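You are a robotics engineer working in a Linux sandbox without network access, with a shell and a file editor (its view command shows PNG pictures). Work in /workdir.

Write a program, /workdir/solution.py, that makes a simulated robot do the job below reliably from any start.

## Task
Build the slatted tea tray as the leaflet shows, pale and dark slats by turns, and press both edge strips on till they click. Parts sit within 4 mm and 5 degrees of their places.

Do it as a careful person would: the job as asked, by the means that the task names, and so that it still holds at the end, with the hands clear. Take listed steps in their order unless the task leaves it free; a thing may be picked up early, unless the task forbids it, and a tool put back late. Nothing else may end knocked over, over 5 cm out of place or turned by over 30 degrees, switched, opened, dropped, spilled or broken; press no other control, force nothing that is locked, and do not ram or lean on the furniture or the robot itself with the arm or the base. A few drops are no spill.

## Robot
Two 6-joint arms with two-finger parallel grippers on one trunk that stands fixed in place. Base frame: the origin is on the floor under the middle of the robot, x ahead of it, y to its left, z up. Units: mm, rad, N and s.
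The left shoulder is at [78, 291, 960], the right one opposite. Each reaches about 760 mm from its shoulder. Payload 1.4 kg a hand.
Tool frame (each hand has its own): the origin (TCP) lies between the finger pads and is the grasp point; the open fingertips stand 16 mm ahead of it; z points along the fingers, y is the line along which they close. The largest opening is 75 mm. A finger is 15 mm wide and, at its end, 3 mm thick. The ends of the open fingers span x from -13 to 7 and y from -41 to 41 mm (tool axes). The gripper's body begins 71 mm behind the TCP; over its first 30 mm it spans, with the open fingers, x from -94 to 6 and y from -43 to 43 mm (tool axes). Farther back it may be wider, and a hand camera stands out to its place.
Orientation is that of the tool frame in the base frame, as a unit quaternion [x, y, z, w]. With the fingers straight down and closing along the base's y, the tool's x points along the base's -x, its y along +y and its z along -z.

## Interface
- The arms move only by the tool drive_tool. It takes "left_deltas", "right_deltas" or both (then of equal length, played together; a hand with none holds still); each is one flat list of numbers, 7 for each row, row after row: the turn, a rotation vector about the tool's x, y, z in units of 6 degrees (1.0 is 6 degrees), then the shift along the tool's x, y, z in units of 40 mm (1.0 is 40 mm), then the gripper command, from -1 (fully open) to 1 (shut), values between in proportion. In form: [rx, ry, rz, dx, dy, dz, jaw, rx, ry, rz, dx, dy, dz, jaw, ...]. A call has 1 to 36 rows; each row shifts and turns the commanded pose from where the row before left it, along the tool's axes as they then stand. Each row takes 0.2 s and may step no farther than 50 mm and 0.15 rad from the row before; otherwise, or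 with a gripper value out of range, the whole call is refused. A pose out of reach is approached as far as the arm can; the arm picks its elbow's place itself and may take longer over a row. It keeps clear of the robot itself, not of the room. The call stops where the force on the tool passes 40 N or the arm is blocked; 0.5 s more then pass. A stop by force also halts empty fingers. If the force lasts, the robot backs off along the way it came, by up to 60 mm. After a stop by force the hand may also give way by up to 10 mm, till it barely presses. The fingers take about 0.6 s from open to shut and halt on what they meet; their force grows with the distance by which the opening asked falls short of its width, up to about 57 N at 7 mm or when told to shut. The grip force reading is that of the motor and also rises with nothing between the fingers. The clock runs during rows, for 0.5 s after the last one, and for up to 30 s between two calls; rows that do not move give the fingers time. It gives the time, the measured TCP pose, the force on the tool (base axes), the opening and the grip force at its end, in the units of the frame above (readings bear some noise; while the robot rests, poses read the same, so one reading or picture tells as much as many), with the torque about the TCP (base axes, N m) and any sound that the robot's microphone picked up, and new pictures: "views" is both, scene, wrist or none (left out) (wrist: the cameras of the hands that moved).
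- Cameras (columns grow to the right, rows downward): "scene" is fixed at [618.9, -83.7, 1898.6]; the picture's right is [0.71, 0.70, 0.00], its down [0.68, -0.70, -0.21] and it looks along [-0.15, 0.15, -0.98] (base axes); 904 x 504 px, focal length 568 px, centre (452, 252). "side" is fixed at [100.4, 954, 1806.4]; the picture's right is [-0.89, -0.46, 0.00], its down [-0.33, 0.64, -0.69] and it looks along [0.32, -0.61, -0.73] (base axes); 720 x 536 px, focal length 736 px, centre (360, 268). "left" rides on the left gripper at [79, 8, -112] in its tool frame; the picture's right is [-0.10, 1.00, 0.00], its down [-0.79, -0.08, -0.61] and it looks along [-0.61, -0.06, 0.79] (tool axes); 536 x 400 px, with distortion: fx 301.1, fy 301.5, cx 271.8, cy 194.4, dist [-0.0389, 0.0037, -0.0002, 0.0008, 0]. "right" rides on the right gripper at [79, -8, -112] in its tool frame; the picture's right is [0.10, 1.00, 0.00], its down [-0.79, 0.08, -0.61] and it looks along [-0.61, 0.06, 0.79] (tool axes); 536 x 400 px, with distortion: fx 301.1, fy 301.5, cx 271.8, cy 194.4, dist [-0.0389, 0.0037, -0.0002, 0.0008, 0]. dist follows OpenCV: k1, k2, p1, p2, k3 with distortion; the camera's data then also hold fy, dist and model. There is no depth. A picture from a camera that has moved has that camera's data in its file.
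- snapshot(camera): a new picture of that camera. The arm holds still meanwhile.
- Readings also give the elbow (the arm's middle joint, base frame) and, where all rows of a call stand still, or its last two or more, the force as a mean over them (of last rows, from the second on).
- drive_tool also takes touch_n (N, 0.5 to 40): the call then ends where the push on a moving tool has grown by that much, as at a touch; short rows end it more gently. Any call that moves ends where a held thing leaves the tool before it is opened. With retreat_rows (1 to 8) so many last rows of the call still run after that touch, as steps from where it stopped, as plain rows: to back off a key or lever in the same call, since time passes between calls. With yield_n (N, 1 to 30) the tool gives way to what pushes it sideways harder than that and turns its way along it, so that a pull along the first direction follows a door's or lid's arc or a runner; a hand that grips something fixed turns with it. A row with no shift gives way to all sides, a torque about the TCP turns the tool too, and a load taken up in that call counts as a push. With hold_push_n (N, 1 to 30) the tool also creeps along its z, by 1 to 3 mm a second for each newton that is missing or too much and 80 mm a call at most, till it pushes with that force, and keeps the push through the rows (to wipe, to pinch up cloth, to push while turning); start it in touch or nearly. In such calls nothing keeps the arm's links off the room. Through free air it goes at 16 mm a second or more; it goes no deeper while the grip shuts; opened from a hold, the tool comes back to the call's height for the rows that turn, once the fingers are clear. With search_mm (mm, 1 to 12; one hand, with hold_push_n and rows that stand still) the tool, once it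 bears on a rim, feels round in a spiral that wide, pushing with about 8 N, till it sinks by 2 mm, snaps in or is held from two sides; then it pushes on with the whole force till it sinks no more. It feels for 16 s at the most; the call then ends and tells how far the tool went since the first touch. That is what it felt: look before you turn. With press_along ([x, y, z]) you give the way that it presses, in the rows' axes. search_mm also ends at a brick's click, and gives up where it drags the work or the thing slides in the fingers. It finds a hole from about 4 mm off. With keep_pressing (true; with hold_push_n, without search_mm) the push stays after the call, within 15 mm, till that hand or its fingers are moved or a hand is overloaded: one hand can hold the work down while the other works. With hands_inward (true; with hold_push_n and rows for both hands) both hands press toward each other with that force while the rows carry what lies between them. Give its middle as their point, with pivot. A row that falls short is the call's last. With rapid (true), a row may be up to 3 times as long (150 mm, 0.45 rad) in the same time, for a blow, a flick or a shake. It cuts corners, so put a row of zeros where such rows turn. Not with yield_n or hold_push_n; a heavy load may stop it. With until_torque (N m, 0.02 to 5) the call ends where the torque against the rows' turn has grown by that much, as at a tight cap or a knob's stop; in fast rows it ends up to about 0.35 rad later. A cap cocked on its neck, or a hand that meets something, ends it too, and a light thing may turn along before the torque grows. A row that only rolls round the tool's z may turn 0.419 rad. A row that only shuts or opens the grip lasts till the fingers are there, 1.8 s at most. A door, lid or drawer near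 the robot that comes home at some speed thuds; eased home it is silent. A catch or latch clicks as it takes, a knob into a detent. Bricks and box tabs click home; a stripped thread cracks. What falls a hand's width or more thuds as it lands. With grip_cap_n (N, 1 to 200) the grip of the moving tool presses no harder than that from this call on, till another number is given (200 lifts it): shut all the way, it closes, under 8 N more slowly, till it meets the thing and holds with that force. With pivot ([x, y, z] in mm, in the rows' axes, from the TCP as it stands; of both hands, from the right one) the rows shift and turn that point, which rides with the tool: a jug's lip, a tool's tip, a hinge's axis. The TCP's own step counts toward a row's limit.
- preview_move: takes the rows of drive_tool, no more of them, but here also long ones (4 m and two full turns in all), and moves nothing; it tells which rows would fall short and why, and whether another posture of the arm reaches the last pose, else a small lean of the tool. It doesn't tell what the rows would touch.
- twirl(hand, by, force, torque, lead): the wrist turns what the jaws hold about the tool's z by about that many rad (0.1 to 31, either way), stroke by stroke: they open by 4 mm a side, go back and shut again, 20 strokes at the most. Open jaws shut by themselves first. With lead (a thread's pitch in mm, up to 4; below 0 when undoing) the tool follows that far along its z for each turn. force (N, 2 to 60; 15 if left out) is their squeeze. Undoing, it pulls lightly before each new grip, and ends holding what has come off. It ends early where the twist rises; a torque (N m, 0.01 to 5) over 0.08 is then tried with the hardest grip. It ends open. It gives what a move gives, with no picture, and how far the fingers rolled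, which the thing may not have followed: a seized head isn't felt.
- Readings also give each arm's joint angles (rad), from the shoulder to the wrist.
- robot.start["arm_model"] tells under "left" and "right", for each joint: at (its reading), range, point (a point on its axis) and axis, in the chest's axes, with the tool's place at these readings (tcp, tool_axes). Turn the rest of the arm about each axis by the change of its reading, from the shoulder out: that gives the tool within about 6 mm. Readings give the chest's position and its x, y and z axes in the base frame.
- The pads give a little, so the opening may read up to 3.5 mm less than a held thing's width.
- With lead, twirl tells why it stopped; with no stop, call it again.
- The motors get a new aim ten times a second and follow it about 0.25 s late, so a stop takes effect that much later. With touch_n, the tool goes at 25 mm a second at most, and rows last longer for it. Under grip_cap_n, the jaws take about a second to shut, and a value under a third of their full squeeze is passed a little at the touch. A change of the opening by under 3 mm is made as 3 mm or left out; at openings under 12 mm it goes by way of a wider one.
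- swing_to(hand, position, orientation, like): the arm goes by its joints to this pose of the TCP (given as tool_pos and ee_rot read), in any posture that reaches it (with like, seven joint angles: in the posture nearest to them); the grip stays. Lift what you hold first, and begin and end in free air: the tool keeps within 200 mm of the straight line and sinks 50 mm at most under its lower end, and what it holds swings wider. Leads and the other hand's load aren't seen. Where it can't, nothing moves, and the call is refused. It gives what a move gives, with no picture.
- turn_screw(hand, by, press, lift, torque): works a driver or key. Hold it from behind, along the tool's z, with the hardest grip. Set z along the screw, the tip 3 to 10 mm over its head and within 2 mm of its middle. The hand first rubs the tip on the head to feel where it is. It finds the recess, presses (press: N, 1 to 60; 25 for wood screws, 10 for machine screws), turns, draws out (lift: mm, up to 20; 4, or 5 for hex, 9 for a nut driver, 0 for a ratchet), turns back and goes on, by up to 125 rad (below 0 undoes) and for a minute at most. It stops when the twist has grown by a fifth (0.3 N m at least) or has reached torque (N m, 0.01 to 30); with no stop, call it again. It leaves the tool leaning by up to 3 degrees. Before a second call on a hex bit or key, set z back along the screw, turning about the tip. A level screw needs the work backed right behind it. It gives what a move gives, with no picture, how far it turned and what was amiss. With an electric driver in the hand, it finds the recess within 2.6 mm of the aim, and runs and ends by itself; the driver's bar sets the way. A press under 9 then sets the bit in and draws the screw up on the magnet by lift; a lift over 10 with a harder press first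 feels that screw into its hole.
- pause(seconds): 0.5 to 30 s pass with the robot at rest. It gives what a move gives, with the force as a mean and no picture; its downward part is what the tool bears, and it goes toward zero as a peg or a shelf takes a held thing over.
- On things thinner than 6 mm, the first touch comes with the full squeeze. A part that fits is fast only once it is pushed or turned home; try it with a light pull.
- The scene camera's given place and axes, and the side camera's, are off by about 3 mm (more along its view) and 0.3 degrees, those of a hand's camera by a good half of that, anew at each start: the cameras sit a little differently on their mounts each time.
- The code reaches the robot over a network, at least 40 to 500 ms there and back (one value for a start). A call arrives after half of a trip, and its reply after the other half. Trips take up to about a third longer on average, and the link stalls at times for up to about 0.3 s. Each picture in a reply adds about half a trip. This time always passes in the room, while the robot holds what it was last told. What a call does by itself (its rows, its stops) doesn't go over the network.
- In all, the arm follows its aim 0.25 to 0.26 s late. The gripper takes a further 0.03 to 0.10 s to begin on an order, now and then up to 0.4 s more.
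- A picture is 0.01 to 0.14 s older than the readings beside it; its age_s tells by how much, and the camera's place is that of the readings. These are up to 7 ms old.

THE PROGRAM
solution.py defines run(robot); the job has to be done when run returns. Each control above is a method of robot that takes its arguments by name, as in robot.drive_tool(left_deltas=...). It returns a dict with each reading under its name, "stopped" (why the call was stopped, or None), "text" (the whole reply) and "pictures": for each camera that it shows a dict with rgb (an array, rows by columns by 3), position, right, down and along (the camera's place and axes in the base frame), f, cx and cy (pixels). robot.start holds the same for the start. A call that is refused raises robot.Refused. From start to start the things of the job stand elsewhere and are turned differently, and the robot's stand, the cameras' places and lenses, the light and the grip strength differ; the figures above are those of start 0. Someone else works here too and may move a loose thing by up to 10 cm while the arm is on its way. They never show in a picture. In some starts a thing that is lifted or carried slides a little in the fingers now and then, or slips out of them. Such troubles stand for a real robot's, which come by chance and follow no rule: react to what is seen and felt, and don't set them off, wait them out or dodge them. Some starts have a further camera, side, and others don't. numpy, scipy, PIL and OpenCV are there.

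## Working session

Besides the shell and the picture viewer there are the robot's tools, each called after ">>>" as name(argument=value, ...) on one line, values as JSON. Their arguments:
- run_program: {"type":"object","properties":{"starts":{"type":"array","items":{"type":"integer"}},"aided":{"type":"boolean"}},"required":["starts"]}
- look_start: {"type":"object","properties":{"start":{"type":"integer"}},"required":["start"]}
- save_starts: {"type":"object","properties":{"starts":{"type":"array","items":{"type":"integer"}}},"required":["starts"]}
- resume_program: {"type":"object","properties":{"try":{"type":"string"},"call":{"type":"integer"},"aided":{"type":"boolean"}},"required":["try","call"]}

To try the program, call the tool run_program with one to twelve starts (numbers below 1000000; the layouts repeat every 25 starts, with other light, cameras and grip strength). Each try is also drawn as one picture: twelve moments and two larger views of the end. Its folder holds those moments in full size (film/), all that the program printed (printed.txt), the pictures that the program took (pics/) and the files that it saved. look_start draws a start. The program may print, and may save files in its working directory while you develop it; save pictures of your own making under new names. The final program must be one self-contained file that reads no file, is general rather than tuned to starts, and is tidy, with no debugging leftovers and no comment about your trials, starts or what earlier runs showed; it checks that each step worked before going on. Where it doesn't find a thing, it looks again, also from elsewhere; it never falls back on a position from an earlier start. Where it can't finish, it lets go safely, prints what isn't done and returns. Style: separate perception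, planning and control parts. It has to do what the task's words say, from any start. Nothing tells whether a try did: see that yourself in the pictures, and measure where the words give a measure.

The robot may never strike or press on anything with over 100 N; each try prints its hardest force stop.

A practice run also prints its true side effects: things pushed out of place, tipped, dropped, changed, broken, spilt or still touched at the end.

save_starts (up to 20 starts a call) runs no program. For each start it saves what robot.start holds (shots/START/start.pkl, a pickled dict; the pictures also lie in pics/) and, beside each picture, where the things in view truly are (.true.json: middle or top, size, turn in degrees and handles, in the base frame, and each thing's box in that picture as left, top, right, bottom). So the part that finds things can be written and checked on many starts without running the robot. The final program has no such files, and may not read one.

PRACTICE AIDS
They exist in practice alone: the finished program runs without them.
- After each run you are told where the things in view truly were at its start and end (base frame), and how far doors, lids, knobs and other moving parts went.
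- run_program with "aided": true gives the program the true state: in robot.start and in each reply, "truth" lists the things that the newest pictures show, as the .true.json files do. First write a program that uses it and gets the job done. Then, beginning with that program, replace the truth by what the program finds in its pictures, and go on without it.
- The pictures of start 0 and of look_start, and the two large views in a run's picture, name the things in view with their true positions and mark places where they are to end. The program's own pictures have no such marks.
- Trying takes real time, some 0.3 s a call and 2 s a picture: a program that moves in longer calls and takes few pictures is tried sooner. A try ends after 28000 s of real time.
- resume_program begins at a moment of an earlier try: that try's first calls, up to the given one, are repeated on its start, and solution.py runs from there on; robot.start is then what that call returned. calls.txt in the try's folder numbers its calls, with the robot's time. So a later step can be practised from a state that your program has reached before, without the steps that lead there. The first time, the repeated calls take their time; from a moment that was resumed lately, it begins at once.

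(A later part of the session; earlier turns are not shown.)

```bash
cd /workdir && cat dev/trace.py dev/state.py dev/b; grep -n "MOST_MISHAPS" solution.py; dev/b
```

```text
import pickle, time, traceback, os
np.set_printoptions(precision=1, suppress=True, linewidth=220)
_T={'t':0,'n':0,'calls':0,'depth':0,'w':None,'looks':[]}
_L=open('trace.txt','w') if __name__!='__main__' and 'Rec' not in globals() and os.environ.get('OFFLINE') is None else None
def _p(*a): print('%6.1f #%d'%(_T['t'],_T['calls']),' '*_T['depth'],*a,file=_L,flush=True)
def _d(P): return '(%.1f %.1f %.1f|%.1f)'%(*P[:3,3],yaw_of(P)/DEG)
def _s(x):
    if isinstance(x,Part): return x.kind.name+_d(x.pose)
    if isinstance(x,(Hand,Kind)): return x.name
    if isinstance(x,Transfer): return '%s %s off%.0f p%.0f open%.0f ->%s pl%s c%.1f/%.1f'%(_s(x.part),x.take.grasp.hand.name,x.take.grasp.offset,x.take.grasp.pitch/DEG,x.take.opening,_d(x.leave.where),x.place,x.take.cost,x.leave.cost)
    if isinstance(x,Push): return 'push %s %s %s by %s c%.1f'%(x.hand.name,x.tool[:3,3],np.array(hand_angles(x.tool[:3,:3]))/DEG,x.shift,x.cost)
    if isinstance(x,np.ndarray) and x.shape==(4,4): return _d(x)
    if isinstance(x,float): return '%.1f'%x
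    return str(x) if isinstance(x,(int,bool,np.bool_,str)) else ''
def _trace(cls,name,after=None):
    f=getattr(cls,name)
    def g(self,*a,**k):
        if not after: _p(name,*[_s(x) for x in a])
        _T['depth']+=1
        try: r=f(self,*a,**k)
        except Mishap as e:
            if not hasattr(e,'told'): e.told=1; _p('MISHAP',e)
            raise
        finally: _T['depth']-=1
        if after: after(self,r,*a,**k)
        return r
    setattr(cls,name,g)
for n in ('survey','look_round','carry_out','pull_frame','hook','press_strip','_work_in','recover','put_down'): _trace(Worker,n)
def _after_drive(self,r,*a,**k):
    h=self.hand; e=miss_between(self.command,h.reading); line=''
    w=_T['w']
    if h.load and _T.get('local') is not None: line=str(_T['local'].offsets().ravel())
    snd=['HEARD '+self.heard] if self.heard else []
    _p('.',h.name[0],h.pose[:3,3],'e',e[:3],e[3:]/DEG,'F',self.force,'o%.1f'%h.opening,line,*snd,*(['room%.0f/%.0f'%(h.kinematics.solve(self.command)[1],h.kinematics.solve(h.reading)[1]),'q',np.array(_T['reply'][h.name+'_joint angles'])/DEG] if h.kinematics.solve(h.reading)[1]<7 else []))
_trace(Arm,'drive',_after_drive)
_fi=Fitting.__init__
def _finit(self,*a): _fi(self,*a); _T['local']=_T['fit']=self
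Fitting.__init__=_finit
_trace(Arm,'follow')
_trace(Hand,'_move_tool',lambda self,r,s:_p('tool',self.name,s))
_fs=World._follow_slide
def _follow(self,part,views):
    g=part.node.mean; t=time.time(); _fs(self,part,views)
    if part.node.mean is not g:
        s=step_between(g,part.node.mean); _p('SLID',s[:3],s[3:]/DEG,'%.1fs'%(time.time()-t))
World._follow_slide=_follow
_lg=Worker.let_go
def _let(self,*a): _T['local']=None; _T['last']=a[0].load; return _lg(self,*a)
Worker.let_go=_let
_acc=World._accept
def _accept(self,views,outlines,before):
    ch={h.name[0]:step_between(h.node.mean,h.node.local) for h in views}
    im=overlay(views,outlines)
    mv={p:step_between(p.node.mean,p.node.local) for p in self.known()}
    r=_acc(self,views,outlines,before); _T['n']+=1
    cv2.imwrite('look%03d.jpg'%_T['n'],im)
    line=' '.join('%s%s%s'%(k,v[:3],v[3:]/DEG) for k,v in ch.items())
    ms=' '.join('%s%d'%(p.kind.name[:2],p.match*100)+('*' if np.linalg.norm(mv[p][:3])>1.5 else '') for p in self.known() if p.match is not None and (p.match<0.75 or p.state==HELD or p.kind is FRAME or np.linalg.norm(mv[p][:3])>1.5))
    for p in self.those(SEATED):
        if p.match is not None and p is _T.get('last'): line+=' seat%s'%_T['fit'].offsets().ravel()
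    for h in views:
        if h.load:
            line+=' grip%s%s'%(mv[h.load][:3],mv[h.load][3:]/DEG)
            if _T.get('local') is not None: line+=' off'+str(_T['local'].offsets().ravel())
    lw=_T.get('lw')
    if lw: line+=' M%s'%('-' if lw.match is None else '%d'%(lw.match*100))
    _p('LOOK',_T['n'],'ok' if r else 'FAILED',line,ms)
    return r
World._accept=_accept
_tk=Worker.take
def _take(self,*a): _T['last']=_T['local']=None; return _tk(self,*a)
Worker.take=_take
_lk=World.look
def _look(self,pictures,lengthwise=None):
    _T['lw']=lengthwise
    _T['looks'].append((dump_world(self),{h.name:dict(p,rgb=int(p['rgb'].sum())) for h,p in pictures.items()},self.parts.index(lengthwise) if lengthwise else None))
    return _lk(self,pictures,lengthwise)
World.look=_look
_trace(World,'seek',lambda self,r,v:_p('SURVEY',*[_s(p) if p.state==LOOSE else p.state for p in self.parts]))
_ph=plan_hook
def plan_hook(*a):
    r=_ph(*a); _p(_s(r)); return r
class _Robot:
    def __init__(s,r): s.r=r; s.start=r.start; s.Refused=r.Refused
    def __getattr__(s,n):
        def g(**k):
            r=getattr(s.r,n)(**k); _T['calls']+=1; _T['t']=r.get('t',_T['t']); _T['reply']=r if 't' in r and 'left_opening' in r else _T.get('reply'); return r
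        return g
_wi=Worker.__init__
def _init(self,robot): _wi(self,robot); _T['w']=self
Worker.__init__=_init
Job.MOST_MISHAPS=6
_run=run
def run(robot):
    t=time.time()
    try: _run(_Robot(robot))
    except Exception as e: _p(traceback.format_exc()); print('EXC',repr(e))
    w=_T['w'].world
    pickle.dump((robot.start,_T['looks'],dump_world(w)),open('looks.pkl','wb'))
    print('END cpu %.0f wall %.0f'%(time.process_time(),time.time()-t),[p.state for p in w.parts].count(SEATED),'seated',sum(p.clicked for p in w.parts),'clicked')
_cl=Arm._call
def _call(self,control,**k):
    try: return _cl(self,control,**k)
    except Mishap as e:
        r=_T.get('reply')
        if r: _p('TEXT',' | '.join(l for l in r['text'].split('\n') if not l.startswith(('left_','right_','chest')) or l.startswith(self.hand.name+'_joint') or l.startswith(self.hand.name+'_tool'))[:700])
        raise
Arm._call=_call
_trace(Arm,'_brushes_foreign_things',lambda self,r,c:r and _p('HIGH'))
def dump_world(w):
    nodes=[None,w.frame.node]+[h.node for h in w.hands]
    return dict(parts=[(p.state,p.node.local,p.sigma,nodes.index(p.node.parent),p.place) for p in w.parts],clicked=[p.clicked for p in w.parts],
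      hands=[(h.calibration.faults.copy(),h.calibration.covariance.copy(),h.calibration.play,h.calibration.reading,h.opening,w.parts.index(h.load) if h.load else None,h.camera.local) for h in w.hands],
      cams={k:(n.local,n.mean,n.covariance) for k,n in w.cameras.items()},
      masks=[None if m is None else np.packbits(m) for m in (w.table,w.foreign,w.ground)])
def load_world(w,d):
    nodes=[None,w.frame.node]+[h.node for h in w.hands]
    for p,(st,loc,sg,par,pl) in zip(w.parts,d['parts']):
        p.state,p.sigma,p.node.parent,p.place=st,sg,nodes[par],pl; p.confirmed=True; p.node.expect(loc,sg)
    for h,(f,c,pl,r,o,l,cam) in zip(w.hands,d['hands']):
        k=h.calibration; k.faults,k.covariance,k.play,k.reading=f.copy(),c.copy(),pl,r; h.opening=o; h.load=None if l is None else w.parts[l]
        h.node.local=k.true_pose(r); h.camera.local=cam; h.first_grip=None if l is None else inverse(h.load.node.local)
    for p,c in zip(w.parts,d.get('clicked',[])): p.clicked=c
    for k,(l,m,c) in d['cams'].items(): w.cameras[k].local=l
    w.table,w.foreign,w.ground=[None if m is None else np.unpackbits(m)[:GRID.shape[0]*GRID.shape[1]].reshape(GRID.shape[:2])>0 for m in d['masks']]
def overlay(views,outlines,scale=1.5):
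    ims=[]
    for v in views.values():
        im=np.clip(v.image,0,255).astype(np.uint8)[...,::-1].copy(); im=cv2.resize(im,None,fx=scale,fy=scale)
        for o in outlines:
            if o.view is v:
                for q,w,e in zip(o.geometry()[1],o.weights,o.misses()):
                    cv2.circle(im,tuple(int(c) for c in ((q+0.5)*scale-0.5)*16),14,(0,255,0) if w>0 and abs(e)<0.6 else (255,255,0) if w>0 and abs(e)<1.2 else (0,0,255),-1,cv2.LINE_AA,4)
        ims.append(im)
    return np.hstack(ims)
#!/bin/bash
cd /workdir; python3 dev/build.py dev/state.py dev/trace.py $@; python3 -m pyflakes solution.py 2>/dev/null | grep -v redefin | head
2197:    MOST_STEPS, MOST_MISHAPS, MOST_PULLS = 120, 30, 6
2283:                if mishaps > self.MOST_MISHAPS:
2439 lines
```

>>> run_program(starts=[33,34,35,36,37,49,73,64])

```text
start 33: the program ran to its end; ended at 992 s after 603 calls; force stops 0; side effects: none; picture: runs/035_start33/film.png
truly, at the start (base frame, mm): tea tray frame middle [564.0, 32.0, 775.0], turned -102.0 degrees; drip pan middle [549.0, 410.0, 751.0], turned -2.0 degrees; notched bearer middle [465.0, 301.0, 750.0], turned -6.0 degrees; notched bearer middle [484.0, 233.0, 750.0], turned -2.0 degrees; pale slat middle [337.0, -197.0, 746.0], turned -91.0 degrees; dark slat middle [563.0, -244.0, 746.0], turned -89.0 degrees; pale slat middle [404.0, -196.0, 746.0], turned -95.0 degrees; dark slat middle [611.0, -239.0, 746.0], turned -88.0 degrees; pale slat middle [455.0, -242.0, 746.0], turned -92.0 degrees; dark slat middle [712.0, -255.0, 746.0], turned 13.0 degrees; pale slat middle [502.0, -221.0, 746.0], turned -91.0 degrees; edge strip middle [360.0, 44.0, 746.0], turned -90.0 degrees; edge strip middle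 [411.0, 45.0, 746.0], turned -90.0 degrees
truly, at the end (base frame, mm): tea tray frame middle [416.0, 33.0, 775.0], turned -90.0 degrees; drip pan middle [415.0, 33.0, 763.0], turned -90.0 degrees; notched bearer middle [376.0, 32.0, 786.0], turned -90.0 degrees; notched bearer middle [456.0, 33.0, 786.0], turned -90.0 degrees; pale slat middle [415.0, 143.0, 794.0], turned 0.0 degrees; dark slat middle [415.0, 33.0, 794.0], turned 0.0 degrees; pale slat middle [416.0, -78.0, 794.0], turned -180.0 degrees; dark slat middle [416.0, -41.0, 794.0], turned 0.0 degrees; pale slat middle [415.0, 69.0, 794.0], turned -180.0 degrees; dark slat middle [415.0, 107.0, 794.0], turned 0.0 degrees; pale slat middle [416.0, -5.0, 794.0], turned 0.0 degrees; edge strip middle [340.0, 32.0, 807.0], turned -90.0 degrees; edge strip middle [492.0, 33.0, 807.0], turned -90.0 degrees; short upright middle [457.0, 530.0, 790.0], turned -90.0 degrees; short upright middle [457.0, 590.0, 790.0], turned -90.0 degrees; short upright middle [457.0, 650.0, 790.0], turned -90.0 degrees
Setback: the edge strip is not where it was
The tray is built.
END cpu 99 wall 1065 12 seated 2 clicked

start 34: the program ran to its end; ended at 1016 s after 645 calls; force stops 0; side effects: none; picture: runs/035_start34/film.png
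truly, at the start (base frame, mm): tea tray frame middle [582.0, 35.0, 775.0], turned -84.0 degrees; drip pan middle [452.0, 405.0, 751.0], turned 1.0 degrees; notched bearer middle [516.0, 293.0, 750.0], turned -6.0 degrees; notched bearer middle [488.0, 226.0, 750.0], turned 2.0 degrees; pale slat middle [339.0, -233.0, 746.0], turned -86.0 degrees; dark slat middle [560.0, -214.0, 746.0], turned -96.0 degrees; pale slat middle [409.0, -249.0, 746.0], turned -92.0 degrees; dark slat middle [617.0, -236.0, 746.0], turned -85.0 degrees; pale slat middle [458.0, -233.0, 746.0], turned -91.0 degrees; dark slat middle [752.0, -236.0, 746.0], turned 74.0 degrees; pale slat middle [508.0, -216.0, 746.0], turned -88.0 degrees; edge strip middle [339.0, 19.0, 746.0], turned -86.0 degrees; edge strip middle [407.0, -1.0, 746.0], turned -90.0 degrees
truly, at the end (base frame, mm): tea tray frame middle [433.0, 27.0, 775.0], turned -91.0 degrees; drip pan middle [435.0, 27.0, 763.0], turned -91.0 degrees; notched bearer middle [473.0, 28.0, 786.0], turned -91.0 degrees; notched bearer middle [393.0, 28.0, 786.0], turned -91.0 degrees; pale slat middle [430.0, -83.0, 794.0], turned -1.0 degrees; dark slat middle [431.0, 28.0, 794.0], turned 179.0 degrees; pale slat middle [432.0, 65.0, 794.0], turned 180.0 degrees; dark slat middle [430.0, -46.0, 794.0], turned -1.0 degrees; pale slat middle [431.0, -9.0, 794.0], turned 0.0 degrees; dark slat middle [435.0, 102.0, 794.0], turned 0.0 degrees; pale slat middle [433.0, 139.0, 794.0], turned 180.0 degrees; edge strip middle [357.0, 28.0, 807.0], turned -91.0 degrees; edge strip middle [509.0, 26.0, 807.0], turned -91.0 degrees; short upright middle [457.0, 530.0, 790.0], turned -90.0 degrees; short upright middle [457.0, 590.0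, 790.0], turned -90.0 degrees; short upright middle [457.0, 650.0, 790.0], turned -90.0 degrees
The tray is built.
END cpu 99 wall 1077 12 seated 2 clicked

start 35: the program ran to its end; ended at 928 s after 585 calls; force stops 0; side effects: none; picture: runs/035_start35/film.png
truly, at the start (base frame, mm): tea tray frame middle [547.0, 37.0, 775.0], turned -87.0 degrees; drip pan middle [543.0, 394.0, 751.0], turned 1.0 degrees; notched bearer middle [538.0, 276.0, 750.0], turned -3.0 degrees; notched bearer middle [461.0, 238.0, 750.0], turned 1.0 degrees; pale slat middle [342.0, -223.0, 746.0], turned -86.0 degrees; dark slat middle [560.0, -213.0, 746.0], turned -90.0 degrees; pale slat middle [407.0, -252.0, 746.0], turned -99.0 degrees; dark slat middle [615.0, -220.0, 746.0], turned -80.0 degrees; pale slat middle [457.0, -234.0, 746.0], turned -90.0 degrees; dark slat middle [684.0, -220.0, 746.0], turned 105.0 degrees; pale slat middle [504.0, -237.0, 746.0], turned -92.0 degrees; edge strip middle [337.0, 59.0, 746.0], turned -100.0 degrees; edge strip middle [411.0, 45.0, 746.0], turned -90.0 degrees
truly, at the end (base frame, mm): tea tray frame middle [425.0, 35.0, 775.0], turned -89.0 degrees; drip pan middle [427.0, 35.0, 763.0], turned -89.0 degrees; notched bearer middle [465.0, 36.0, 786.0], turned -89.0 degrees; notched bearer middle [385.0, 34.0, 786.0], turned -89.0 degrees; pale slat middle [426.0, -76.0, 794.0], turned 1.0 degrees; dark slat middle [426.0, -39.0, 794.0], turned -179.0 degrees; pale slat middle [425.0, -2.0, 794.0], turned -179.0 degrees; dark slat middle [425.0, 34.0, 794.0], turned 1.0 degrees; pale slat middle [423.0, 72.0, 794.0], turned -179.0 degrees; dark slat middle [424.0, 109.0, 794.0], turned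 -179.0 degrees; pale slat middle [422.0, 145.0, 794.0], turned -179.0 degrees; edge strip middle [501.0, 37.0, 807.0], turned -89.0 degrees; edge strip middle [349.0, 33.0, 807.0], turned -89.0 degrees; short upright middle [457.0, 530.0, 790.0], turned -90.0 degrees; short upright middle [457.0, 590.0, 790.0], turned -90.0 degrees; short upright middle [457.0, 650.0, 790.0], turned -90.0 degrees
The tray is built.
END cpu 97 wall 1011 12 seated 2 clicked

start 36: the program ran to its end; ended at 1176 s after 601 calls; force stops 0; side effects: none; picture: runs/035_start36/film.png
truly, at the start (base frame, mm): tea tray frame middle [559.0, 53.0, 775.0], turned 94.0 degrees; drip pan middle [560.0, 390.0, 751.0], turned 176.0 degrees; notched bearer middle [516.0, 278.0, 750.0], turned -4.0 degrees; notched bearer middle [515.0, 235.0, 750.0], turned 0.0 degrees; pale slat middle [356.0, -180.0, 746.0], turned -89.0 degrees; dark slat middle [559.0, -240.0, 746.0], turned -92.0 degrees; pale slat middle [411.0, -238.0, 746.0], turned -88.0 degrees; dark slat middle [608.0, -215.0, 746.0], turned -89.0 degrees; pale slat middle [458.0, -204.0, 746.0], turned -92.0 degrees; dark slat middle [672.0, -262.0, 746.0], turned 102.0 degrees; pale slat middle [507.0, -194.0, 746.0], turned -95.0 degrees; edge strip middle [364.0, 66.0, 746.0], turned 90.0 degrees; edge strip middle [411.0, 45.0, 746.0], turned -90.0 degrees
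truly, at the end (base frame, mm): tea tray frame middle [436.0, 47.0, 775.0], turned 90.0 degrees; drip pan middle [438.0, 47.0, 763.0], turned 90.0 degrees; notched bearer middle [396.0, 47.0, 786.0], turned -90.0 degrees; notched bearer middle [476.0, 47.0, 786.0], turned -90.0 degrees; pale slat middle [436.0, 10.0, 794.0], turned 180.0 degrees; dark slat middle [435.0, 47.0, 794.0], turned 180.0 degrees; pale slat middle [435.0, 85.0, 794.0], turned 180.0 degrees; dark slat middle [437.0, -27.0, 794.0], turned 0.0 degrees; pale slat middle [435.0, 158.0, 794.0], turned 180.0 degrees; dark slat middle [435.0, 122.0, 794.0], turned 180.0 degrees; pale slat middle [435.0, -64.0, 794.0], turned 180.0 degrees; edge strip middle [360.0, 47.0, 807.0], turned 90.0 degrees; edge strip middle [512.0, 47.0, 807.0], turned -90.0 degrees; short upright middle [457.0, 530.0, 790.0], turned -90.0 degrees; short upright middle [457.0, 590.0, 790.0], turned -90.0 degrees; short upright middle [457.0, 650.0, 790.0], turned -90.0 degrees
The tray is built.
END cpu 95 wall 1139 12 seated 2 clicked

start 37: the program ran to its end; ended at 1185 s after 632 calls; force stops 0; side effects: none; picture: runs/035_start37/film.png
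truly, at the start (base frame, mm): tea tray frame middle [566.0, 27.0, 775.0], turned -97.0 degrees; drip pan middle [570.0, 399.0, 751.0], turned 6.0 degrees; notched bearer middle [502.0, 282.0, 750.0], turned -4.0 degrees; notched bearer middle [548.0, 222.0, 750.0], turned 2.0 degrees; pale slat middle [354.0, -260.0, 746.0], turned -90.0 degrees; dark slat middle [563.0, -234.0, 746.0], turned -91.0 degrees; pale slat middle [402.0, -227.0, 746.0], turned -97.0 degrees; dark slat middle [607.0, -221.0, 746.0], turned -90.0 degrees; pale slat middle [457.0, -234.0, 746.0], turned -90.0 degrees; dark slat middle [691.0, -222.0, 746.0], turned -67.0 degrees; pale slat middle [510.0, -238.0, 746.0], turned -91.0 degrees; edge strip middle [346.0, 62.0, 746.0], turned -84.0 degrees; edge strip middle [417.0, 16.0, 746.0], turned -89.0 degrees
truly, at the end (base frame, mm): tea tray frame middle [428.0, 25.0, 775.0], turned -90.0 degrees; drip pan middle [430.0, 24.0, 763.0], turned -90.0 degrees; notched bearer middle [469.0, 25.0, 786.0], turned -90.0 degrees; notched bearer middle [389.0, 25.0, 786.0], turned -90.0 degrees; pale slat middle [428.0, -86.0, 794.0], turned 0.0 degrees; dark slat middle [427.0, 25.0, 794.0], turned -180.0 degrees; pale slat middle [427.0, -12.0, 794.0], turned -180.0 degrees; dark slat middle [428.0, -49.0, 794.0], turned 0.0 degrees; pale slat middle [428.0, 136.0, 794.0], turned -180.0 degrees; dark slat middle [429.0, 100.0, 794.0], turned 0.0 degrees; pale slat middle [429.0, 62.0, 794.0], turned -180.0 degrees; edge strip middle [504.0, 25.0, 807.0], turned -90.0 degrees; edge strip middle [352.0, 24.0, 807.0], turned -90.0 degrees; short upright middle [457.0, 530.0, 790.0], turned -90.0 degrees; short upright middle [457.0,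 590.0, 790.0], turned -90.0 degrees; short upright middle [457.0, 650.0, 790.0], turned -90.0 degrees
Setback: left arm: the edge strip slipped out
The tray is built.
END cpu 111 wall 1160 12 seated 2 clicked

start 49: the program ran to its end; ended at 1006 s after 604 calls; force stops 0; side effects: none; picture: runs/035_start49/film.png
truly, at the start (base frame, mm): tea tray frame middle [550.0, 100.0, 775.0], turned -90.0 degrees; drip pan middle [507.0, 445.0, 751.0], turned 2.0 degrees; notched bearer middle [579.0, 347.0, 750.0], turned 0.0 degrees; notched bearer middle [574.0, 302.0, 750.0], turned 179.0 degrees; pale slat middle [349.0, -162.0, 746.0], turned -105.0 degrees; dark slat middle [550.0, -148.0, 746.0], turned 91.0 degrees; pale slat middle [407.0, -188.0, 746.0], turned -89.0 degrees; dark slat middle [673.0, -182.0, 746.0], turned -174.0 degrees; pale slat middle [456.0, -203.0, 746.0], turned -96.0 degrees; dark slat middle [693.0, 37.0, 746.0], turned 97.0 degrees; pale slat middle [507.0, -180.0, 746.0], turned -91.0 degrees; edge strip middle [349.0, 76.0, 746.0], turned -84.0 degrees; edge strip middle [413.0, 87.0, 746.0], turned -90.0 degrees; short upright middle [457.0, 580.0, 790.0], turned -90.0 degrees
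truly, at the end (base frame, mm): tea tray frame middle [430.0, 97.0, 775.0], turned -90.0 degrees; drip pan middle [432.0, 97.0, 763.0], turned -90.0 degrees; notched bearer middle [470.0, 97.0, 786.0], turned -90.0 degrees; notched bearer middle [390.0, 97.0, 786.0], turned 90.0 degrees; pale slat middle [431.0, -14.0, 794.0], turned -180.0 degrees; dark slat middle [429.0, 23.0, 794.0], turned 1.0 degrees; pale slat middle [431.0, 60.0, 794.0], turned -180.0 degrees; dark slat middle [431.0, 97.0, 794.0], turned -179.0 degrees; pale slat middle [429.0, 134.0, 794.0], turned -179.0 degrees; dark slat middle [428.0, 171.0, 794.0], turned -180.0 degrees; pale slat middle [430.0, 208.0, 794.0], turned -180.0 degrees; edge strip middle [354.0, 97.0, 807.0], turned -90.0 degrees; edge strip middle [506.0, 97.0, 807.0], turned -90.0 degrees; short upright middle [457.0, 580.0, 790.0], turned -90.0 degrees; short upright middle [457.0, 640.0, 790.0], turned -90.0 degrees; short upright middle [457.0, 700.0, 790.0], turned -90.0 degrees
Setback: left arm: the edge strip slipped out
The tray is built.
END cpu 97 wall 1035 12 seated 2 clicked

start 73: the program ran to its end; ended at 944 s after 600 calls; force stops 0; side effects: none; picture: runs/035_start73/film.png
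truly, at the start (base frame, mm): tea tray frame middle [568.0, 89.0, 775.0], turned -98.0 degrees; drip pan middle [576.0, 436.0, 751.0], turned 2.0 degrees; notched bearer middle [565.0, 330.0, 750.0], turned -179.0 degrees; notched bearer middle [548.0, 289.0, 750.0], turned 0.0 degrees; pale slat middle [349.0, -174.0, 746.0], turned -104.0 degrees; dark slat middle [558.0, -205.0, 746.0], turned -86.0 degrees; pale slat middle [410.0, -203.0, 746.0], turned -91.0 degrees; dark slat middle [607.0, -177.0, 746.0], turned -91.0 degrees; pale slat middle [464.0, -180.0, 746.0], turned -88.0 degrees; dark slat middle [725.0, -179.0, 746.0], turned -28.0 degrees; pale slat middle [507.0, -180.0, 746.0], turned -91.0 degrees; edge strip middle [349.0, 167.0, 746.0], turned -92.0 degrees; edge strip middle [408.0, 111.0, 746.0], turned -89.0 degrees; short upright middle [457.0, 580.0, 790.0], turned -90.0 degrees
truly, at the end (base frame, mm): tea tray frame middle [424.0, 60.0, 775.0], turned -91.0 degrees; drip pan middle [424.0, 60.0, 763.0], turned -90.0 degrees; notched bearer middle [463.0, 58.0, 786.0], turned 89.0 degrees; notched bearer middle [384.0, 59.0, 786.0], turned -90.0 degrees; pale slat middle [422.0, -52.0, 794.0], turned 179.0 degrees; dark slat middle [422.0, -15.0, 794.0], turned -1.0 degrees; pale slat middle [423.0, 22.0, 794.0], turned 179.0 degrees; dark slat middle [423.0, 59.0, 794.0], turned -1.0 degrees; pale slat middle [423.0, 96.0, 794.0], turned 179.0 degrees; dark slat middle [424.0, 133.0, 794.0], turned -1.0 degrees; pale slat middle [424.0, 170.0, 794.0], turned 180.0 degrees; edge strip middle [500.0, 59.0, 807.0], turned -91.0 degrees; edge strip middle [348.0, 60.0, 807.0], turned -91.0 degrees; short upright middle [457.0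, 580.0, 790.0], turned -90.0 degrees; short upright middle [457.0, 640.0, 790.0], turned -90.0 degrees; short upright middle [457.0, 700.0, 790.0], turned -90.0 degrees
The tray is built.
END cpu 93 wall 963 12 seated 2 clicked

start 64: the program ran to its end; ended at 1145 s after 627 calls; force stops 0; side effects: none; picture: runs/035_start64/film.png
truly, at the start (base frame, mm): tea tray frame middle [582.0, 18.0, 775.0], turned 96.0 degrees; drip pan middle [542.0, 400.0, 751.0], turned 4.0 degrees; notched bearer middle [500.0, 285.0, 750.0], turned 5.0 degrees; notched bearer middle [476.0, 222.0, 750.0], turned 7.0 degrees; pale slat middle [353.0, -239.0, 746.0], turned -98.0 degrees; dark slat middle [566.0, -251.0, 746.0], turned -91.0 degrees; pale slat middle [415.0, -258.0, 746.0], turned -92.0 degrees; dark slat middle [617.0, -261.0, 746.0], turned -95.0 degrees; pale slat middle [462.0, -231.0, 746.0], turned -89.0 degrees; dark slat middle [774.0, -185.0, 746.0], turned -173.0 degrees; pale slat middle [522.0, -240.0, 746.0], turned -91.0 degrees; edge strip middle [359.0, 34.0, 746.0], turned -90.0 degrees; edge strip middle [408.0, 28.0, 746.0], turned -90.0 degrees
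truly, at the end (base frame, mm): tea tray frame middle [425.0, 13.0, 775.0], turned 91.0 degrees; drip pan middle [427.0, 13.0, 763.0], turned -90.0 degrees; notched bearer middle [466.0, 14.0, 786.0], turned -89.0 degrees; notched bearer middle [385.0, 13.0, 786.0], turned -90.0 degrees; pale slat middle [424.0, 50.0, 794.0], turned -180.0 degrees; dark slat middle [425.0, -60.0, 794.0], turned 1.0 degrees; pale slat middle [427.0, -97.0, 794.0], turned 1.0 degrees; dark slat middle [424.0, 14.0, 794.0], turned -179.0 degrees; pale slat middle [425.0, -23.0, 794.0], turned 1.0 degrees; dark slat middle [424.0, 87.0, 794.0], turned -179.0 degrees; pale slat middle [426.0, 124.0, 794.0], turned -179.0 degrees; edge strip middle [501.0, 14.0, 807.0], turned -89.0 degrees; edge strip middle [349.0, 12.0, 807.0], turned -89.0 degrees; short upright middle [457.0, 530.0, 790.0], turned -90.0 degrees; short upright middle [457.0, 590.0, 790.0], turned -90.0 degrees; short upright middle [457.0, 650.0, 790.0], turned -90.0 degrees
The tray is built.
END cpu 101 wall 1179 12 seated 2 clicked
```

```bash
cd /workdir && for s in 33 34 35 36 37 49 73 64; do echo "== $s"; grep -c HIGH runs/035_start$s/trace.txt; grep -n "MISHAP\|FAILED\|SLID\|put_down\|recover" runs/035_start$s/trace.txt | cut -c1-200 | head -12; done
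```

```text
== 33
6
459: 800.1 #484   LOOK 90 FAILED l[-0.  0.  0.][ 0.  0. -0.] M0 fr72 ed0
460: 800.1 #485   LOOK 91 FAILED l[-0.  0.  0.][ 0.  0. -0.] M0 fr72 ed0
461: 800.1 #485   MISHAP the edge strip is not where it was
462: 800.1 #485  recover
== 34
0
== 35
1
== 36
5
142: 312.0 #150   SLID [ 2.1 -0.3  1.8] [ 0.2 -0.1 -0.4] 1.9s
== 37
0
393: 737.7 #400   SLID [-0.9  0.   0.3] [-0.1  5.5  0.1] 1.2s
486: 941.8 #496   SLID [-2.5 -0.2  1.9] [-0.1  1.5 -0.7] 1.6s
563:1066.6 #572    MISHAP left arm: the edge strip slipped out
564:1066.6 #572  recover
== 49
5
35:  99.1 #36   LOOK 9 FAILED l[-2.1  0.1 -0.5][ 0.  -0.2 -0.2] grip[ 0.  -0.7 -0.4][ 0.2 -0.3  0. ] M100 ed100
237: 413.2 #256   SLID [0.1 0.1 0.9] [0.1 3.8 0.1] 1.1s
517: 879.2 #535    MISHAP left arm: the edge strip slipped out
518: 879.2 #535  recover
== 73
4
439: 727.5 #450   SLID [  0.3   0.2 -11.2] [ 0.1 10.8 -0.1] 0.3s
== 64
5
35:  95.9 #35   SLID [ 1.3  1.3 -3. ] [-0.3 -2.  -0.1] 0.4s
94: 217.3 #95   LOOK 19 FAILED l[0. 0. 0.][0. 0. 0.] grip[ 0.1  0.1 -0.2][ 0.1 -0.4  0.1] M100 ed100
386: 704.9 #386   SLID [-0.5 -0.1 -0.1] [-0.3  3.9  0.1] 1.2s
```

View /workdir/runs/035_start37/film.png

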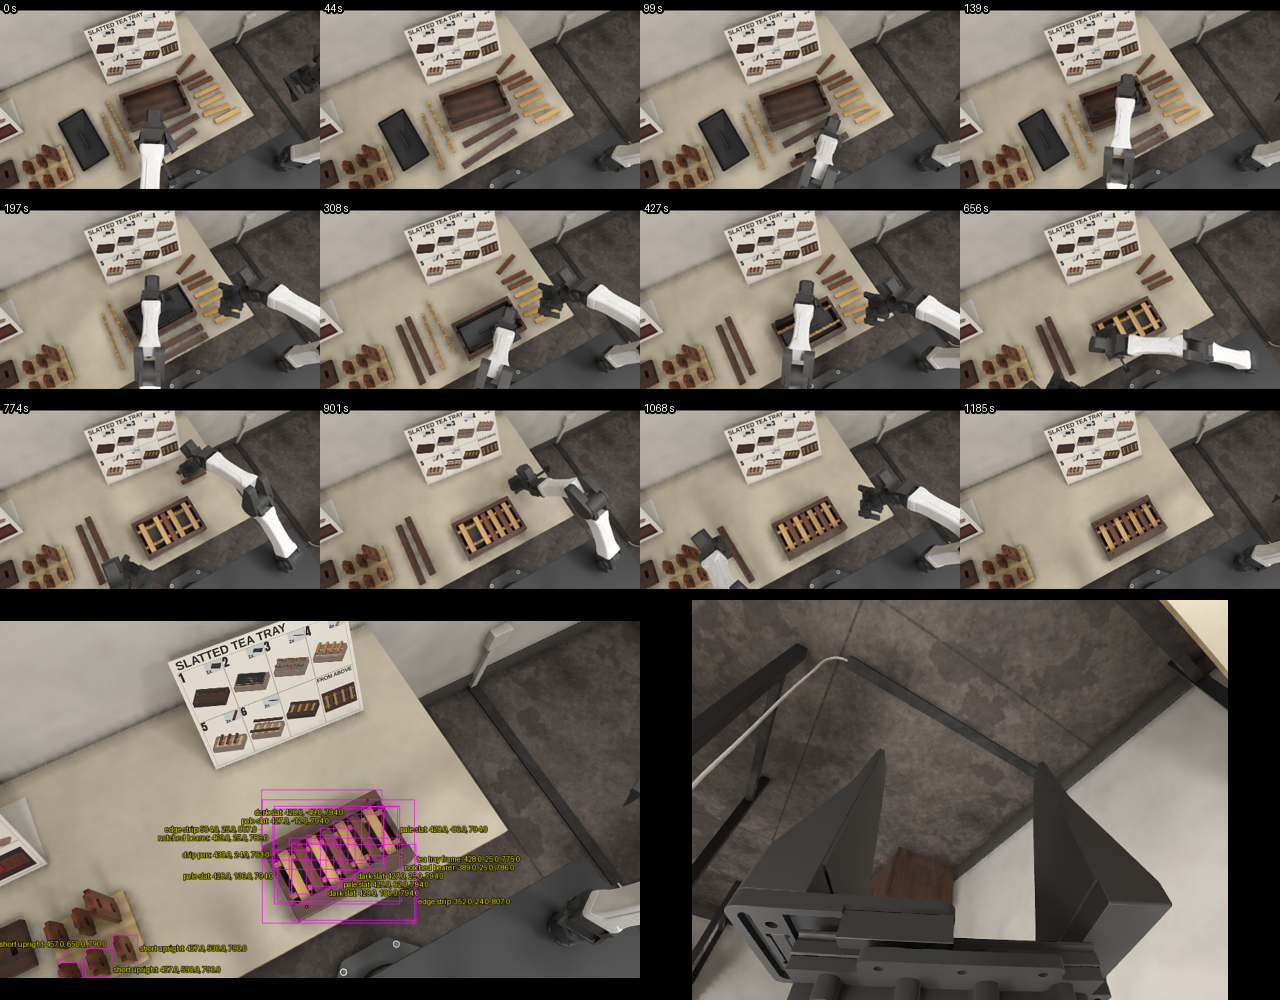

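```bash
cd /workdir && for d in runs/03[2-5]_start*; do echo -n "$(basename $d):$(ls $d/pics | grep -c side) "; done; echo; ls shots | sort -n | tr '\n' ' '; echo; for d in shots/*; do echo -n "$(basename $d):$(ls $d/pics 2>/dev/null | grep -c 'side.png') "; done; echo; grep -n "side\"\|'side'" solution.py
```

```text
032_start38:10 032_start39:8 032_start40:6 032_start41:8 032_start43:2 032_start44:10 032_start46:10 032_start48:6 033_start26:12 033_start28:10 033_start29:8 033_start30:8 033_start31:10 033_start39:10 033_start43:12 033_start48:6 034_start48:4 035_start33:8 035_start34:10 035_start35:8 035_start36:8 035_start37:10 035_start49:8 035_start64:6 035_start73:6 
0 1 2 3 4 5 6 7 8 9 10 11 12 13 14 15 16 17 18 19 20 21 22 23 24 
0:1 1:1 10:1 11:1 12:1 13:1 14:1 15:1 16:1 17:1 18:1 19:1 2:1 20:1 21:1 22:1 23:1 24:1 3:1 4:1 5:1 6:1 7:1 8:1 9:1 
1038:                        for name, picture in start["pictures"].items() if name in ("scene", "side")}
```

```bash
cd /workdir && cat src/i_job.py
```

```text
# ======================================================================================
# Control: the hands' skills
# ======================================================================================

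class Worker:
    """Carries out plans, looking before and after each step."""

    def __init__(self, robot):
        self.robot, self.world = robot, World(robot.start)
        self.arms = {hand: Arm(robot, self.world, hand) for hand in self.world.hands}
        self.calibrated = False

    def other(self, hand):
        return next(each for each in self.world.hands if each is not hand)

    def look(self, *hands, lengthwise=None):
        return self.world.look({hand: self.arms[hand].picture() for hand in hands}, lengthwise)

    def look_for(self, part, *hands):
        """Looks, twice if need be, and makes sure that the part is where it is thought to be."""
        lengthwise = None if part.kind is FRAME else part
        if not any(self.look(*hands, lengthwise=lengthwise) and self.world.sees(part) for _ in range(2)):
            (part if part.state == LOOSE else self.world.frame).lose()
            raise Mishap(f"the {part.kind.name} is not where it was")

    def go(self, hand, tool):
        if np.linalg.norm((hand.pose - tool)[:3, 3]) > 25:
            self.arms[hand].travel(tool)

    def park(self, hand):
        self.go(hand, park_pose(hand))

    def approach(self, hand, tool, watch=None):
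        """Goes over a pose, after the other hand has made way; that one may watch from a pose."""
        other = self.other(hand)

        def crowded(own, others):
            return hand.side * (own[1, 3] - others[1, 3]) < 200 and np.linalg.norm((own - others)[:2, 3]) < 330

        if watch is not None:
            self.arms[other].set_opening(75)
        if watch is not None and not crowded(hand.pose, watch):
            self.go(other, watch)
        elif crowded(tool, other.pose):
            self.park(other)
        self.arms[hand].travel(tool)
        if watch is not None:
            self.go(other, watch)

    def survey(self):
        """Finds all that lies loose: with the fixed cameras, and what these miss with the hands' own."""
        world = self.world
        for hand in world.hands:
            self.park(hand)
        world.survey([world.fixed_view(name, self.robot.snapshot(camera=name)["pictures"][name])
                      for name in world.cameras])
        if world.those(LOST) or not self.calibrated:
            self.look_round()
        world.trust_unmoved()

    def look_round(self):
        """Each hand looks over its half of the table, which also calibrates it."""
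        world = self.world
        for hand in world.hands:
            self.arms[hand].set_opening(75)
            for tool in lookout_poses(world, hand):
                self.arms[hand].travel(tool)
                picture = self.arms[hand].picture()
                if (world.look({hand: picture}) or self.calibrated) and world.those(LOST):
                    world.seek([world.hand_view(hand, picture)])
            self.park(hand)
        self.calibrated = True

    def recover(self):
        """Frees both hands after a mishap, and finds out how things stand."""
        for hand in self.world.hands:
            self._back_off(hand)
        for hand in self.world.hands:
            if hand.load:
                self.put_down(hand)
        self.survey()

    def _back_off(self, hand):
        arm = self.arms[hand]
        if arm.overstretched:
            arm.bend_elbow()
        arm.relax()
        if not hand.load and arm.jaw > 0.9 and hand.opening > 4:
            arm.open_to(hand.opening + 12)
        arm.rise()

    def withdraw(self):
        """Ends with the hands empty and clear of the work, as far as that can be done."""
        for hand, _ in itertools.product(self.world.hands, range(2)):
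            try:
                if hand.load or hand.tips_height() < CLEAR_Z - TABLE_Z:
                    self._back_off(hand)
                if hand.load:
                    self.put_down(hand)
                self.park(hand)
            except Mishap as mishap:
                print(f"Setback: {mishap}")

    def put_down(self, hand):
        where = plan_put_down(self.world, hand)
        if where is None:
            raise Mishap(f"there is no room to lay the {hand.load.kind.name} down")
        self.lay_down(hand, where)

    def take(self, part, stance):
        hand, kind = stance.grasp.hand, part.kind
        arm = self.arms[hand]
        part.node.local = stance.where

        def tool(rise=0.0):
            return shifted(part.pose @ stance.grasp.tool, rise * UP)

        arm.set_opening(stance.opening)
        self.approach(hand, tool())
        self.look_for(part, hand)
        arm.slide(tool(kind.size[2] + 8), rests=1)
        self.look_for(part, hand)
        arm.settle(tool(kind.size[2] + 8), 1.5, 1.0 * DEG)
        arm.slide(tool(4), pace=8)
        arm.settle(tool(4), 2.0, 1.2 * DEG, tries=2, upright=0.7)
        self._touch_down(hand, tool(), on_table=kind is not PAN)
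        if hand.pose[2, 3] > tool(7)[2, 3]:
            part.lose()
            raise Mishap(f"the fingers did not get down round the {kind.name}")
        arm.open_to(0)
        if abs(hand.opening - kind.grip_width) > 4:
            part.lose()
            raise Mishap(f"the fingers did not close on the {kind.name}")
        hand.take_load(part)

    def _touch_down(self, hand, tool, on_table):
        """Lowers the fingertips till they rest lightly on what is under them."""
        arm = self.arms[hand]
        arm.trim[2] = -3.5
        arm.slide(shifted(tool, -6 * UP), pace=6)
        if on_table and abs(hand.tips_height()) < 6:
            hand.tips_on_table()
        arm.ease()

    def let_go(self, hand, opening):
        part, hand.load = hand.load, None
        self.arms[hand].open_to(opening)
        return part

    def lay_down(self, hand, where):
        """Sets the load on the table and lets go."""
        arm, part = self.arms[hand], hand.load
        self.approach(hand, hand.laying(where))
        self.look(hand, lengthwise=part)
        tool = hand.laying(where)
        arm.slide(shifted(tool, 8 * UP))
        if arm.lag > 20:
            self.world.foreign |= part.footprint(where)
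            raise Mishap(f"something is in the way of the {part.kind.name}")
        arm.settle(shifted(tool, 8 * UP), 1.5, 0.7 * DEG, upright=4)
        arm.trim[2] = max(arm.trim[2], -9)
        arm.slide(shifted(tool, -2.5 * UP), pace=5)
        rest = flat_pose(*part.pose[:2, 3], where[2, 3], yaw_of(part.pose))
        self.let_go(hand, part.kind.grip_width + 10).put(LOOSE, rest, lying(3, 2))
        arm.rise()
        self.look_for(part, hand)

    def carry_out(self, transfer):
        hand = transfer.take.grasp.hand
        self.take(transfer.part, transfer.take)
        if transfer.place is None:
            self.lay_down(hand, transfer.leave.where)
        else:
            self.seat(hand, transfer)

    def seat(self, hand, transfer):
        """Lines the load up over its place in the frame, works it in, and lets go."""
        world, arm, part, watcher = self.world, self.arms[hand], hand.load, self.other(hand)
        fitting = Fitting(world, part, transfer.place, transfer.leave.where)
        self.approach(hand, fitting.tool(fitting.hover()), watch_pose(watcher, fitting.pose[:3, 3]))
        for _ in range(4):
            self._line_up(hand, fitting)
            if self._lower_in(hand, fitting):
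                break
            arm.slide(fitting.tool(fitting.hover(28)), pace=8, room=arm.CALM_ROOM)
        else:
            raise Mishap(f"the {part.kind.name} does not go in")
        arm.ease()
        rest = shifted(fitting.pose, part.kind.rest_z * UP)
        self.let_go(hand, transfer.leave.opening).put(SEATED, rest, NEW_SEAT_SPREAD, world.frame.node)
        part.place, part.confirmed = transfer.place, False
        arm.rise()
        self.look_for(part, hand, watcher)
        part.confirmed = True

    def inspect(self, part):
        """Looks from both sides at a part that was let go in its place. If it is not there, seeks it on the table."""
        for hand in self.world.hands:
            self.arms[hand].set_opening(75)
            self.go(hand, watch_pose(hand, part.pose[:3, 3]))
        self.look_for(self.world.frame, *self.world.hands)
        part.confirmed = self.world.sees(part)
        if not part.confirmed:
            part.lose()
            self.survey()
        if part.state == LOST:
            raise Impasse(f"one {part.kind.name} does not lie right in the frame")

    def _look_at_load(self, hand):
        """Looks with both hands, twice if need be, and makes sure of the frame and the load."""
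        world, part = self.world, hand.load
        for _ in range(2):
            frame_seen = self.look(hand, self.other(hand), lengthwise=part) and world.sees(world.frame)
            if frame_seen and world.sees(part):
                return
        if frame_seen:
            raise Mishap(f"the {part.kind.name} has shifted in the fingers")
        world.frame.lose()
        raise Mishap("the frame is not where it was")

    def _line_up(self, hand, fitting):
        """Comes down over the place, and steers till both hands' cameras show the load in line."""
        arm, hover = self.arms[hand], fitting.hover()

        def in_line(tolerance):
            miss = fitting.offsets() - hover
            return (np.abs(miss[:, :2]) < tolerance).all() and miss[:, 2].mean() < 3 and np.ptp(miss[:, 2]) < 3

        self._look_at_load(hand)
        tool = fitting.tool(fitting.hover(-fitting.hover(0)[0, 2]))
        if min(hand.room(tool), hand.room(fitting.tool(hover))) < 4 or clearance(self.world, tool, hand.opening) < -2:
            raise Mishap(f"the {fitting.kind.name} lies askew in the fingers")
        for _ in range(3):
            for _ in range(3):
                if not in_line(1.0):
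                    arm.steer(fitting.tool(hover))
                if arm.lag > 12:
                    raise Mishap(f"something is in the way of the {fitting.kind.name}")
            self._look_at_load(hand)
            if in_line(2.5):
                break

    def _lower_in(self, hand, fitting):
        """Works the load in, and once more if the pictures show it caught but not down. Tells whether it is in."""
        for _ in range(2):
            if not self._work_in(self.arms[hand], fitting):
                return False
            self._look_at_load(hand)
            if fitting.is_down() or not fitting.inside().all():
                break
        return fitting.is_in()

    def _work_in(self, arm, fitting):
        """Lands the load lightly, again and again, till both ends are in and down. Tells whether they are."""
        search, misses = (0, 0, 1.2, -1.2, 2.4, -2.4), 0
        for _ in range(18):
            start, goal, doubtful = fitting.next_landing(search[misses])
            ends_in, height = fitting.inside().sum(), fitting.heights().max()

            def got_on():
                return fitting.inside().sum() > ends_in if ends_in < 2 else fitting.heights().max() < height - 4

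            if misses or (ends_in < 2 and (fitting.heights() < start[:, 2] - 3)[doubtful].any()):
                arm.slide(shifted(fitting.tool(start), 9 * UP), pace=8)
            arm.slide(fitting.tool(goal), pace=5)
            if fitting.is_down() and (not got_on() or fitting.heights().max() < fitting.kind.rest_z + 1.5):
                return True
            landed = fitting.offsets()
            arm.trim += 0.6 * miss_between(fitting.tool(landed), fitting.tool(np.c_[goal[:, :2], landed[:, 2]]))
            if not got_on():
                arm.follow([fitting.tool(offsets) for offsets in fitting.sweep(goal, doubtful)])
            misses = 0 if got_on() else misses + 1
            if misses == len(search):
                break
        return False

    def pull_frame(self, goal):
        """Grips a wall of the frame and slides it over the table toward the goal."""
        frame, pull = self.world.frame, plan_pull(self.world, goal)
        if pull is None:
            raise Mishap("no hand reaches the frame")
        hand, arm = pull.hand, self.arms[pull.hand]
        arm.set_opening(pull.opening)
        self.approach(hand, frame.pose @ pull.grip)
        self.look_for(frame, hand)
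        arm.slide(shifted(frame.pose @ pull.grip, 22 * UP), pace=10)
        arm.settle(shifted(frame.pose @ pull.grip, 22 * UP), 2.0, 1.5 * DEG, tries=2)
        arm.slide(frame.pose @ pull.grip, pace=8)
        arm.settle(frame.pose @ pull.grip, 2.5, 1.5 * DEG, tries=2)
        arm.open_to(0)
        if abs(hand.opening - pull.wall) > 4:
            raise Mishap("the fingers did not close on the frame's wall")
        held = inverse(hand.pose) @ frame.pose
        arm.slide(pull.goal @ pull.grip, pace=6)
        arm.settle(pull.goal @ pull.grip, 6.0, 2 * DEG, tries=2, upright=4, gain=0.9)
        arm.relax()
        reached = hand.pose @ held
        frame.put(LOOSE, flat_pose(*reached[:2, 3], TABLE_Z, yaw_of(reached)), lying(5, 3))
        arm.open_to(min(pull.opening, pull.wall + 16))
        arm.rise()
        self.look_for(frame, hand)

    def hook(self, part):
        """Draws a part nearer with the shut fingertips."""
        push = plan_hook(self.world, part)
        if push is None:
            raise Mishap(f"one {part.kind.name} is out of reach")
        hand, planned = push.hand, part.pose
        arm = self.arms[hand]

        def tool(rise):
            return shifted(push.tool, (part.pose - planned)[:3, 3] + rise * UP)

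        arm.set_opening(0)
        self.approach(hand, tool(0))
        for rise in (35, 18):
            self.look_for(part, hand)
            arm.slide(tool(rise), pace=8, rests=2)
        arm.settle(tool(18), 2.0, 1.5 * DEG)
        arm.trim[2] = -3.5
        for depth in (8, 14, 20):
            arm.slide(tool(-depth), pace=5, rests=1)
            if hand.pose[2, 3] < tool(2)[2, 3]:
                break
        arm.slide(shifted(tool(-depth), push.shift), pace=6)
        part.lose()
        arm.slide(shifted(hand.pose, -6 * unit(push.shift) + 25 * UP))
        self.survey()

    def press_strip(self, part):
        """Presses on the middle of the strip, harder and harder, till it clicks home."""
        spot = np.array([0, 0, STRIP.size[2]])
        push = plan_press(self.world, transform(part.pose, spot))
        if push is None:
            raise Mishap("no hand reaches the edge strip")
        hand, arm = push.hand, self.arms[push.hand]
        arm.set_opening(0)
        self.approach(hand, push.tool)
        self.look_for(self.world.frame, hand)
        outward = unit((part.pose - self.world.frame.pose)[:3, 3] * (1, 1, 0))
        tool = fingertips_at(transform(part.pose, spot) + 3 * outward, push.tool[:3, :3])
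        arm.slide(shifted(tool, 8 * UP))
        arm.settle(shifted(tool, 8 * UP), 2.0, 1.5 * DEG)
        # The soft arm pushes outward as well as down, so the command is drawn in as it sinks.
        way = -UP - 0.13 * unit(np.r_[tool[:2, 3] - hand.kinematics.base, 0])
        arm.slide(shifted(tool, 18 * way), pace=4)
        touched, drift = hand.pose, np.zeros(3)
        for depth in range(24, 140, 6):
            arm.slide(shifted(tool, depth * way - 2 * drift), pace=4)
            part.clicked = "snap" in arm.heard or "click" in arm.heard
            drift = (hand.pose - touched)[:3, 3] * (1, 1, 0)
            if part.clicked or arm.force[2] > 32 or np.linalg.norm(drift) > 6:
                break
        arm.slide(shifted(tool, 18 * UP), pace=10)
        arm.rise()
        if not part.clicked:
            raise Mishap("the edge strip did not click")


# ======================================================================================
# The job
# ======================================================================================

class Job:
    MOST_STEPS, MOST_MISHAPS, MOST_PULLS = 120, 30, 6
    NEAR_ENOUGH, NEAR_FOR_STRIP, NEAR_FOR_PAN = 445, 480, 505       # of the frame's middle, ahead of the robot

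    def __init__(self, robot):
        self.worker = Worker(robot)
        self.world = self.worker.world
        self.pulls = 0

    def open_places(self, kind):
        filled = [part.place for part in self.world.those(SEATED, kind)]
        return [place for place in range(kind.count) if place not in filled]

    def make_room(self, kind):
        """One step toward having the frame where the hands reach all of it. Tells whether one was taken.

        The strips that lie before the frame are laid aside. While there is no room for that, the
        first parts go in where the frame stands, or else the strips and the frame close up.
        """
        world, worker, x = self.world, self.worker, self.world.frame.pose[0, 3]
        strips = sorted(world.those(LOOSE, STRIP), key=lambda part: part.pose[0, 3])
        near_enough = self.NEAR_FOR_STRIP if world.those(SEATED, PALE_SLAT) else self.NEAR_ENOUGH
        if x < near_enough or self.pulls >= self.MOST_PULLS:
            return False
        way = frame_way(world, frame_spot(world, strips))
        strips = [strip for strip in strips if (strip.footprint() & grown(way, 16)).any()]
        for strip in reversed(strips):
            transfer = plan_relay(world, strip, self.open_places(STRIP), grown(way, 12))
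            if transfer and transfer.leave.cost < 0.5:
                worker.carry_out(transfer)
                return True
        transfer = plan_direct(world, kind, self.open_places(kind)) if strips and kind in (PAN, BEARER) else None
        if transfer and transfer.leave.grasp.hand.room(transfer.leave.tool) > 18:
            worker.carry_out(transfer)
            return True
        goal = frame_spot(world)
        for strip in strips if goal[0, 3] > self.NEAR_FOR_PAN else ():
            spot = front_spot(world, strip)
            transfer = None if spot is None else plan_move(world, strip, spot)
            if transfer:
                worker.carry_out(transfer)
                return True
        if goal[0, 3] > x - 15:
            return False
        self.pulls += 1
        worker.pull_frame(goal)
        return True

    def advance(self, kind):
        """One step toward having a further part of this kind in the frame."""
        world, places = self.world, self.open_places(kind)
        parts = sorted(world.those(LOOSE, kind), key=lambda part: part.pose[0, 3])
        if not parts:
            raise Mishap(f"one {kind.name} is not to be seen")
        transfer = plan_direct(world, kind, places) or plan_relay(world, parts[0], places)
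        if transfer is None:
            self.worker.hook(parts[0])
            return
        self.worker.carry_out(transfer)

    def step(self):
        """Does the next thing. Tells whether there was one."""
        if self.world.frame.state == LOST:
            raise Mishap("the frame is not to be seen")
        kinds = [kind for kind in LEAFLET_ORDER if self.open_places(kind)]
        unconfirmed = [part for part in self.world.those(SEATED) if not part.confirmed]
        unpressed = [part for part in self.world.those(SEATED, STRIP) if not part.clicked]
        if unconfirmed:
            self.worker.inspect(unconfirmed[0])
        elif unpressed and kinds in ([], [STRIP]):
            self.worker.press_strip(unpressed[0])
        elif kinds and not self.make_room(kinds[0]):
            self.advance(kinds[0])
        return bool(kinds or unconfirmed or unpressed)

    def do(self):
        mishaps, action = 0, self.worker.survey
        for _ in range(self.MOST_STEPS):
            try:
                if action:
                    action()
                action = None
                if not self.step():
                    break
            except Mishap as mishap:
                print(f"Setback: {mishap}")
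                mishaps, action = mishaps + 1, self.worker.recover
                if mishaps > self.MOST_MISHAPS:
                    break
            except Impasse as impasse:
                print(f"Stopping: {impasse}")
                break
        self.worker.withdraw()
        self.report()

    def report(self):
        undone = [f"{len(self.open_places(kind))} x {kind.name} not in place"
                  for kind in LEAFLET_ORDER if self.open_places(kind)]
        undone += ["edge strip not clicked home" for part in self.world.those(SEATED, STRIP) if not part.clicked]
        print("Not done: " + "; ".join(undone) if undone else "The tray is built.")


def run(robot):
    Job(robot).do()
```

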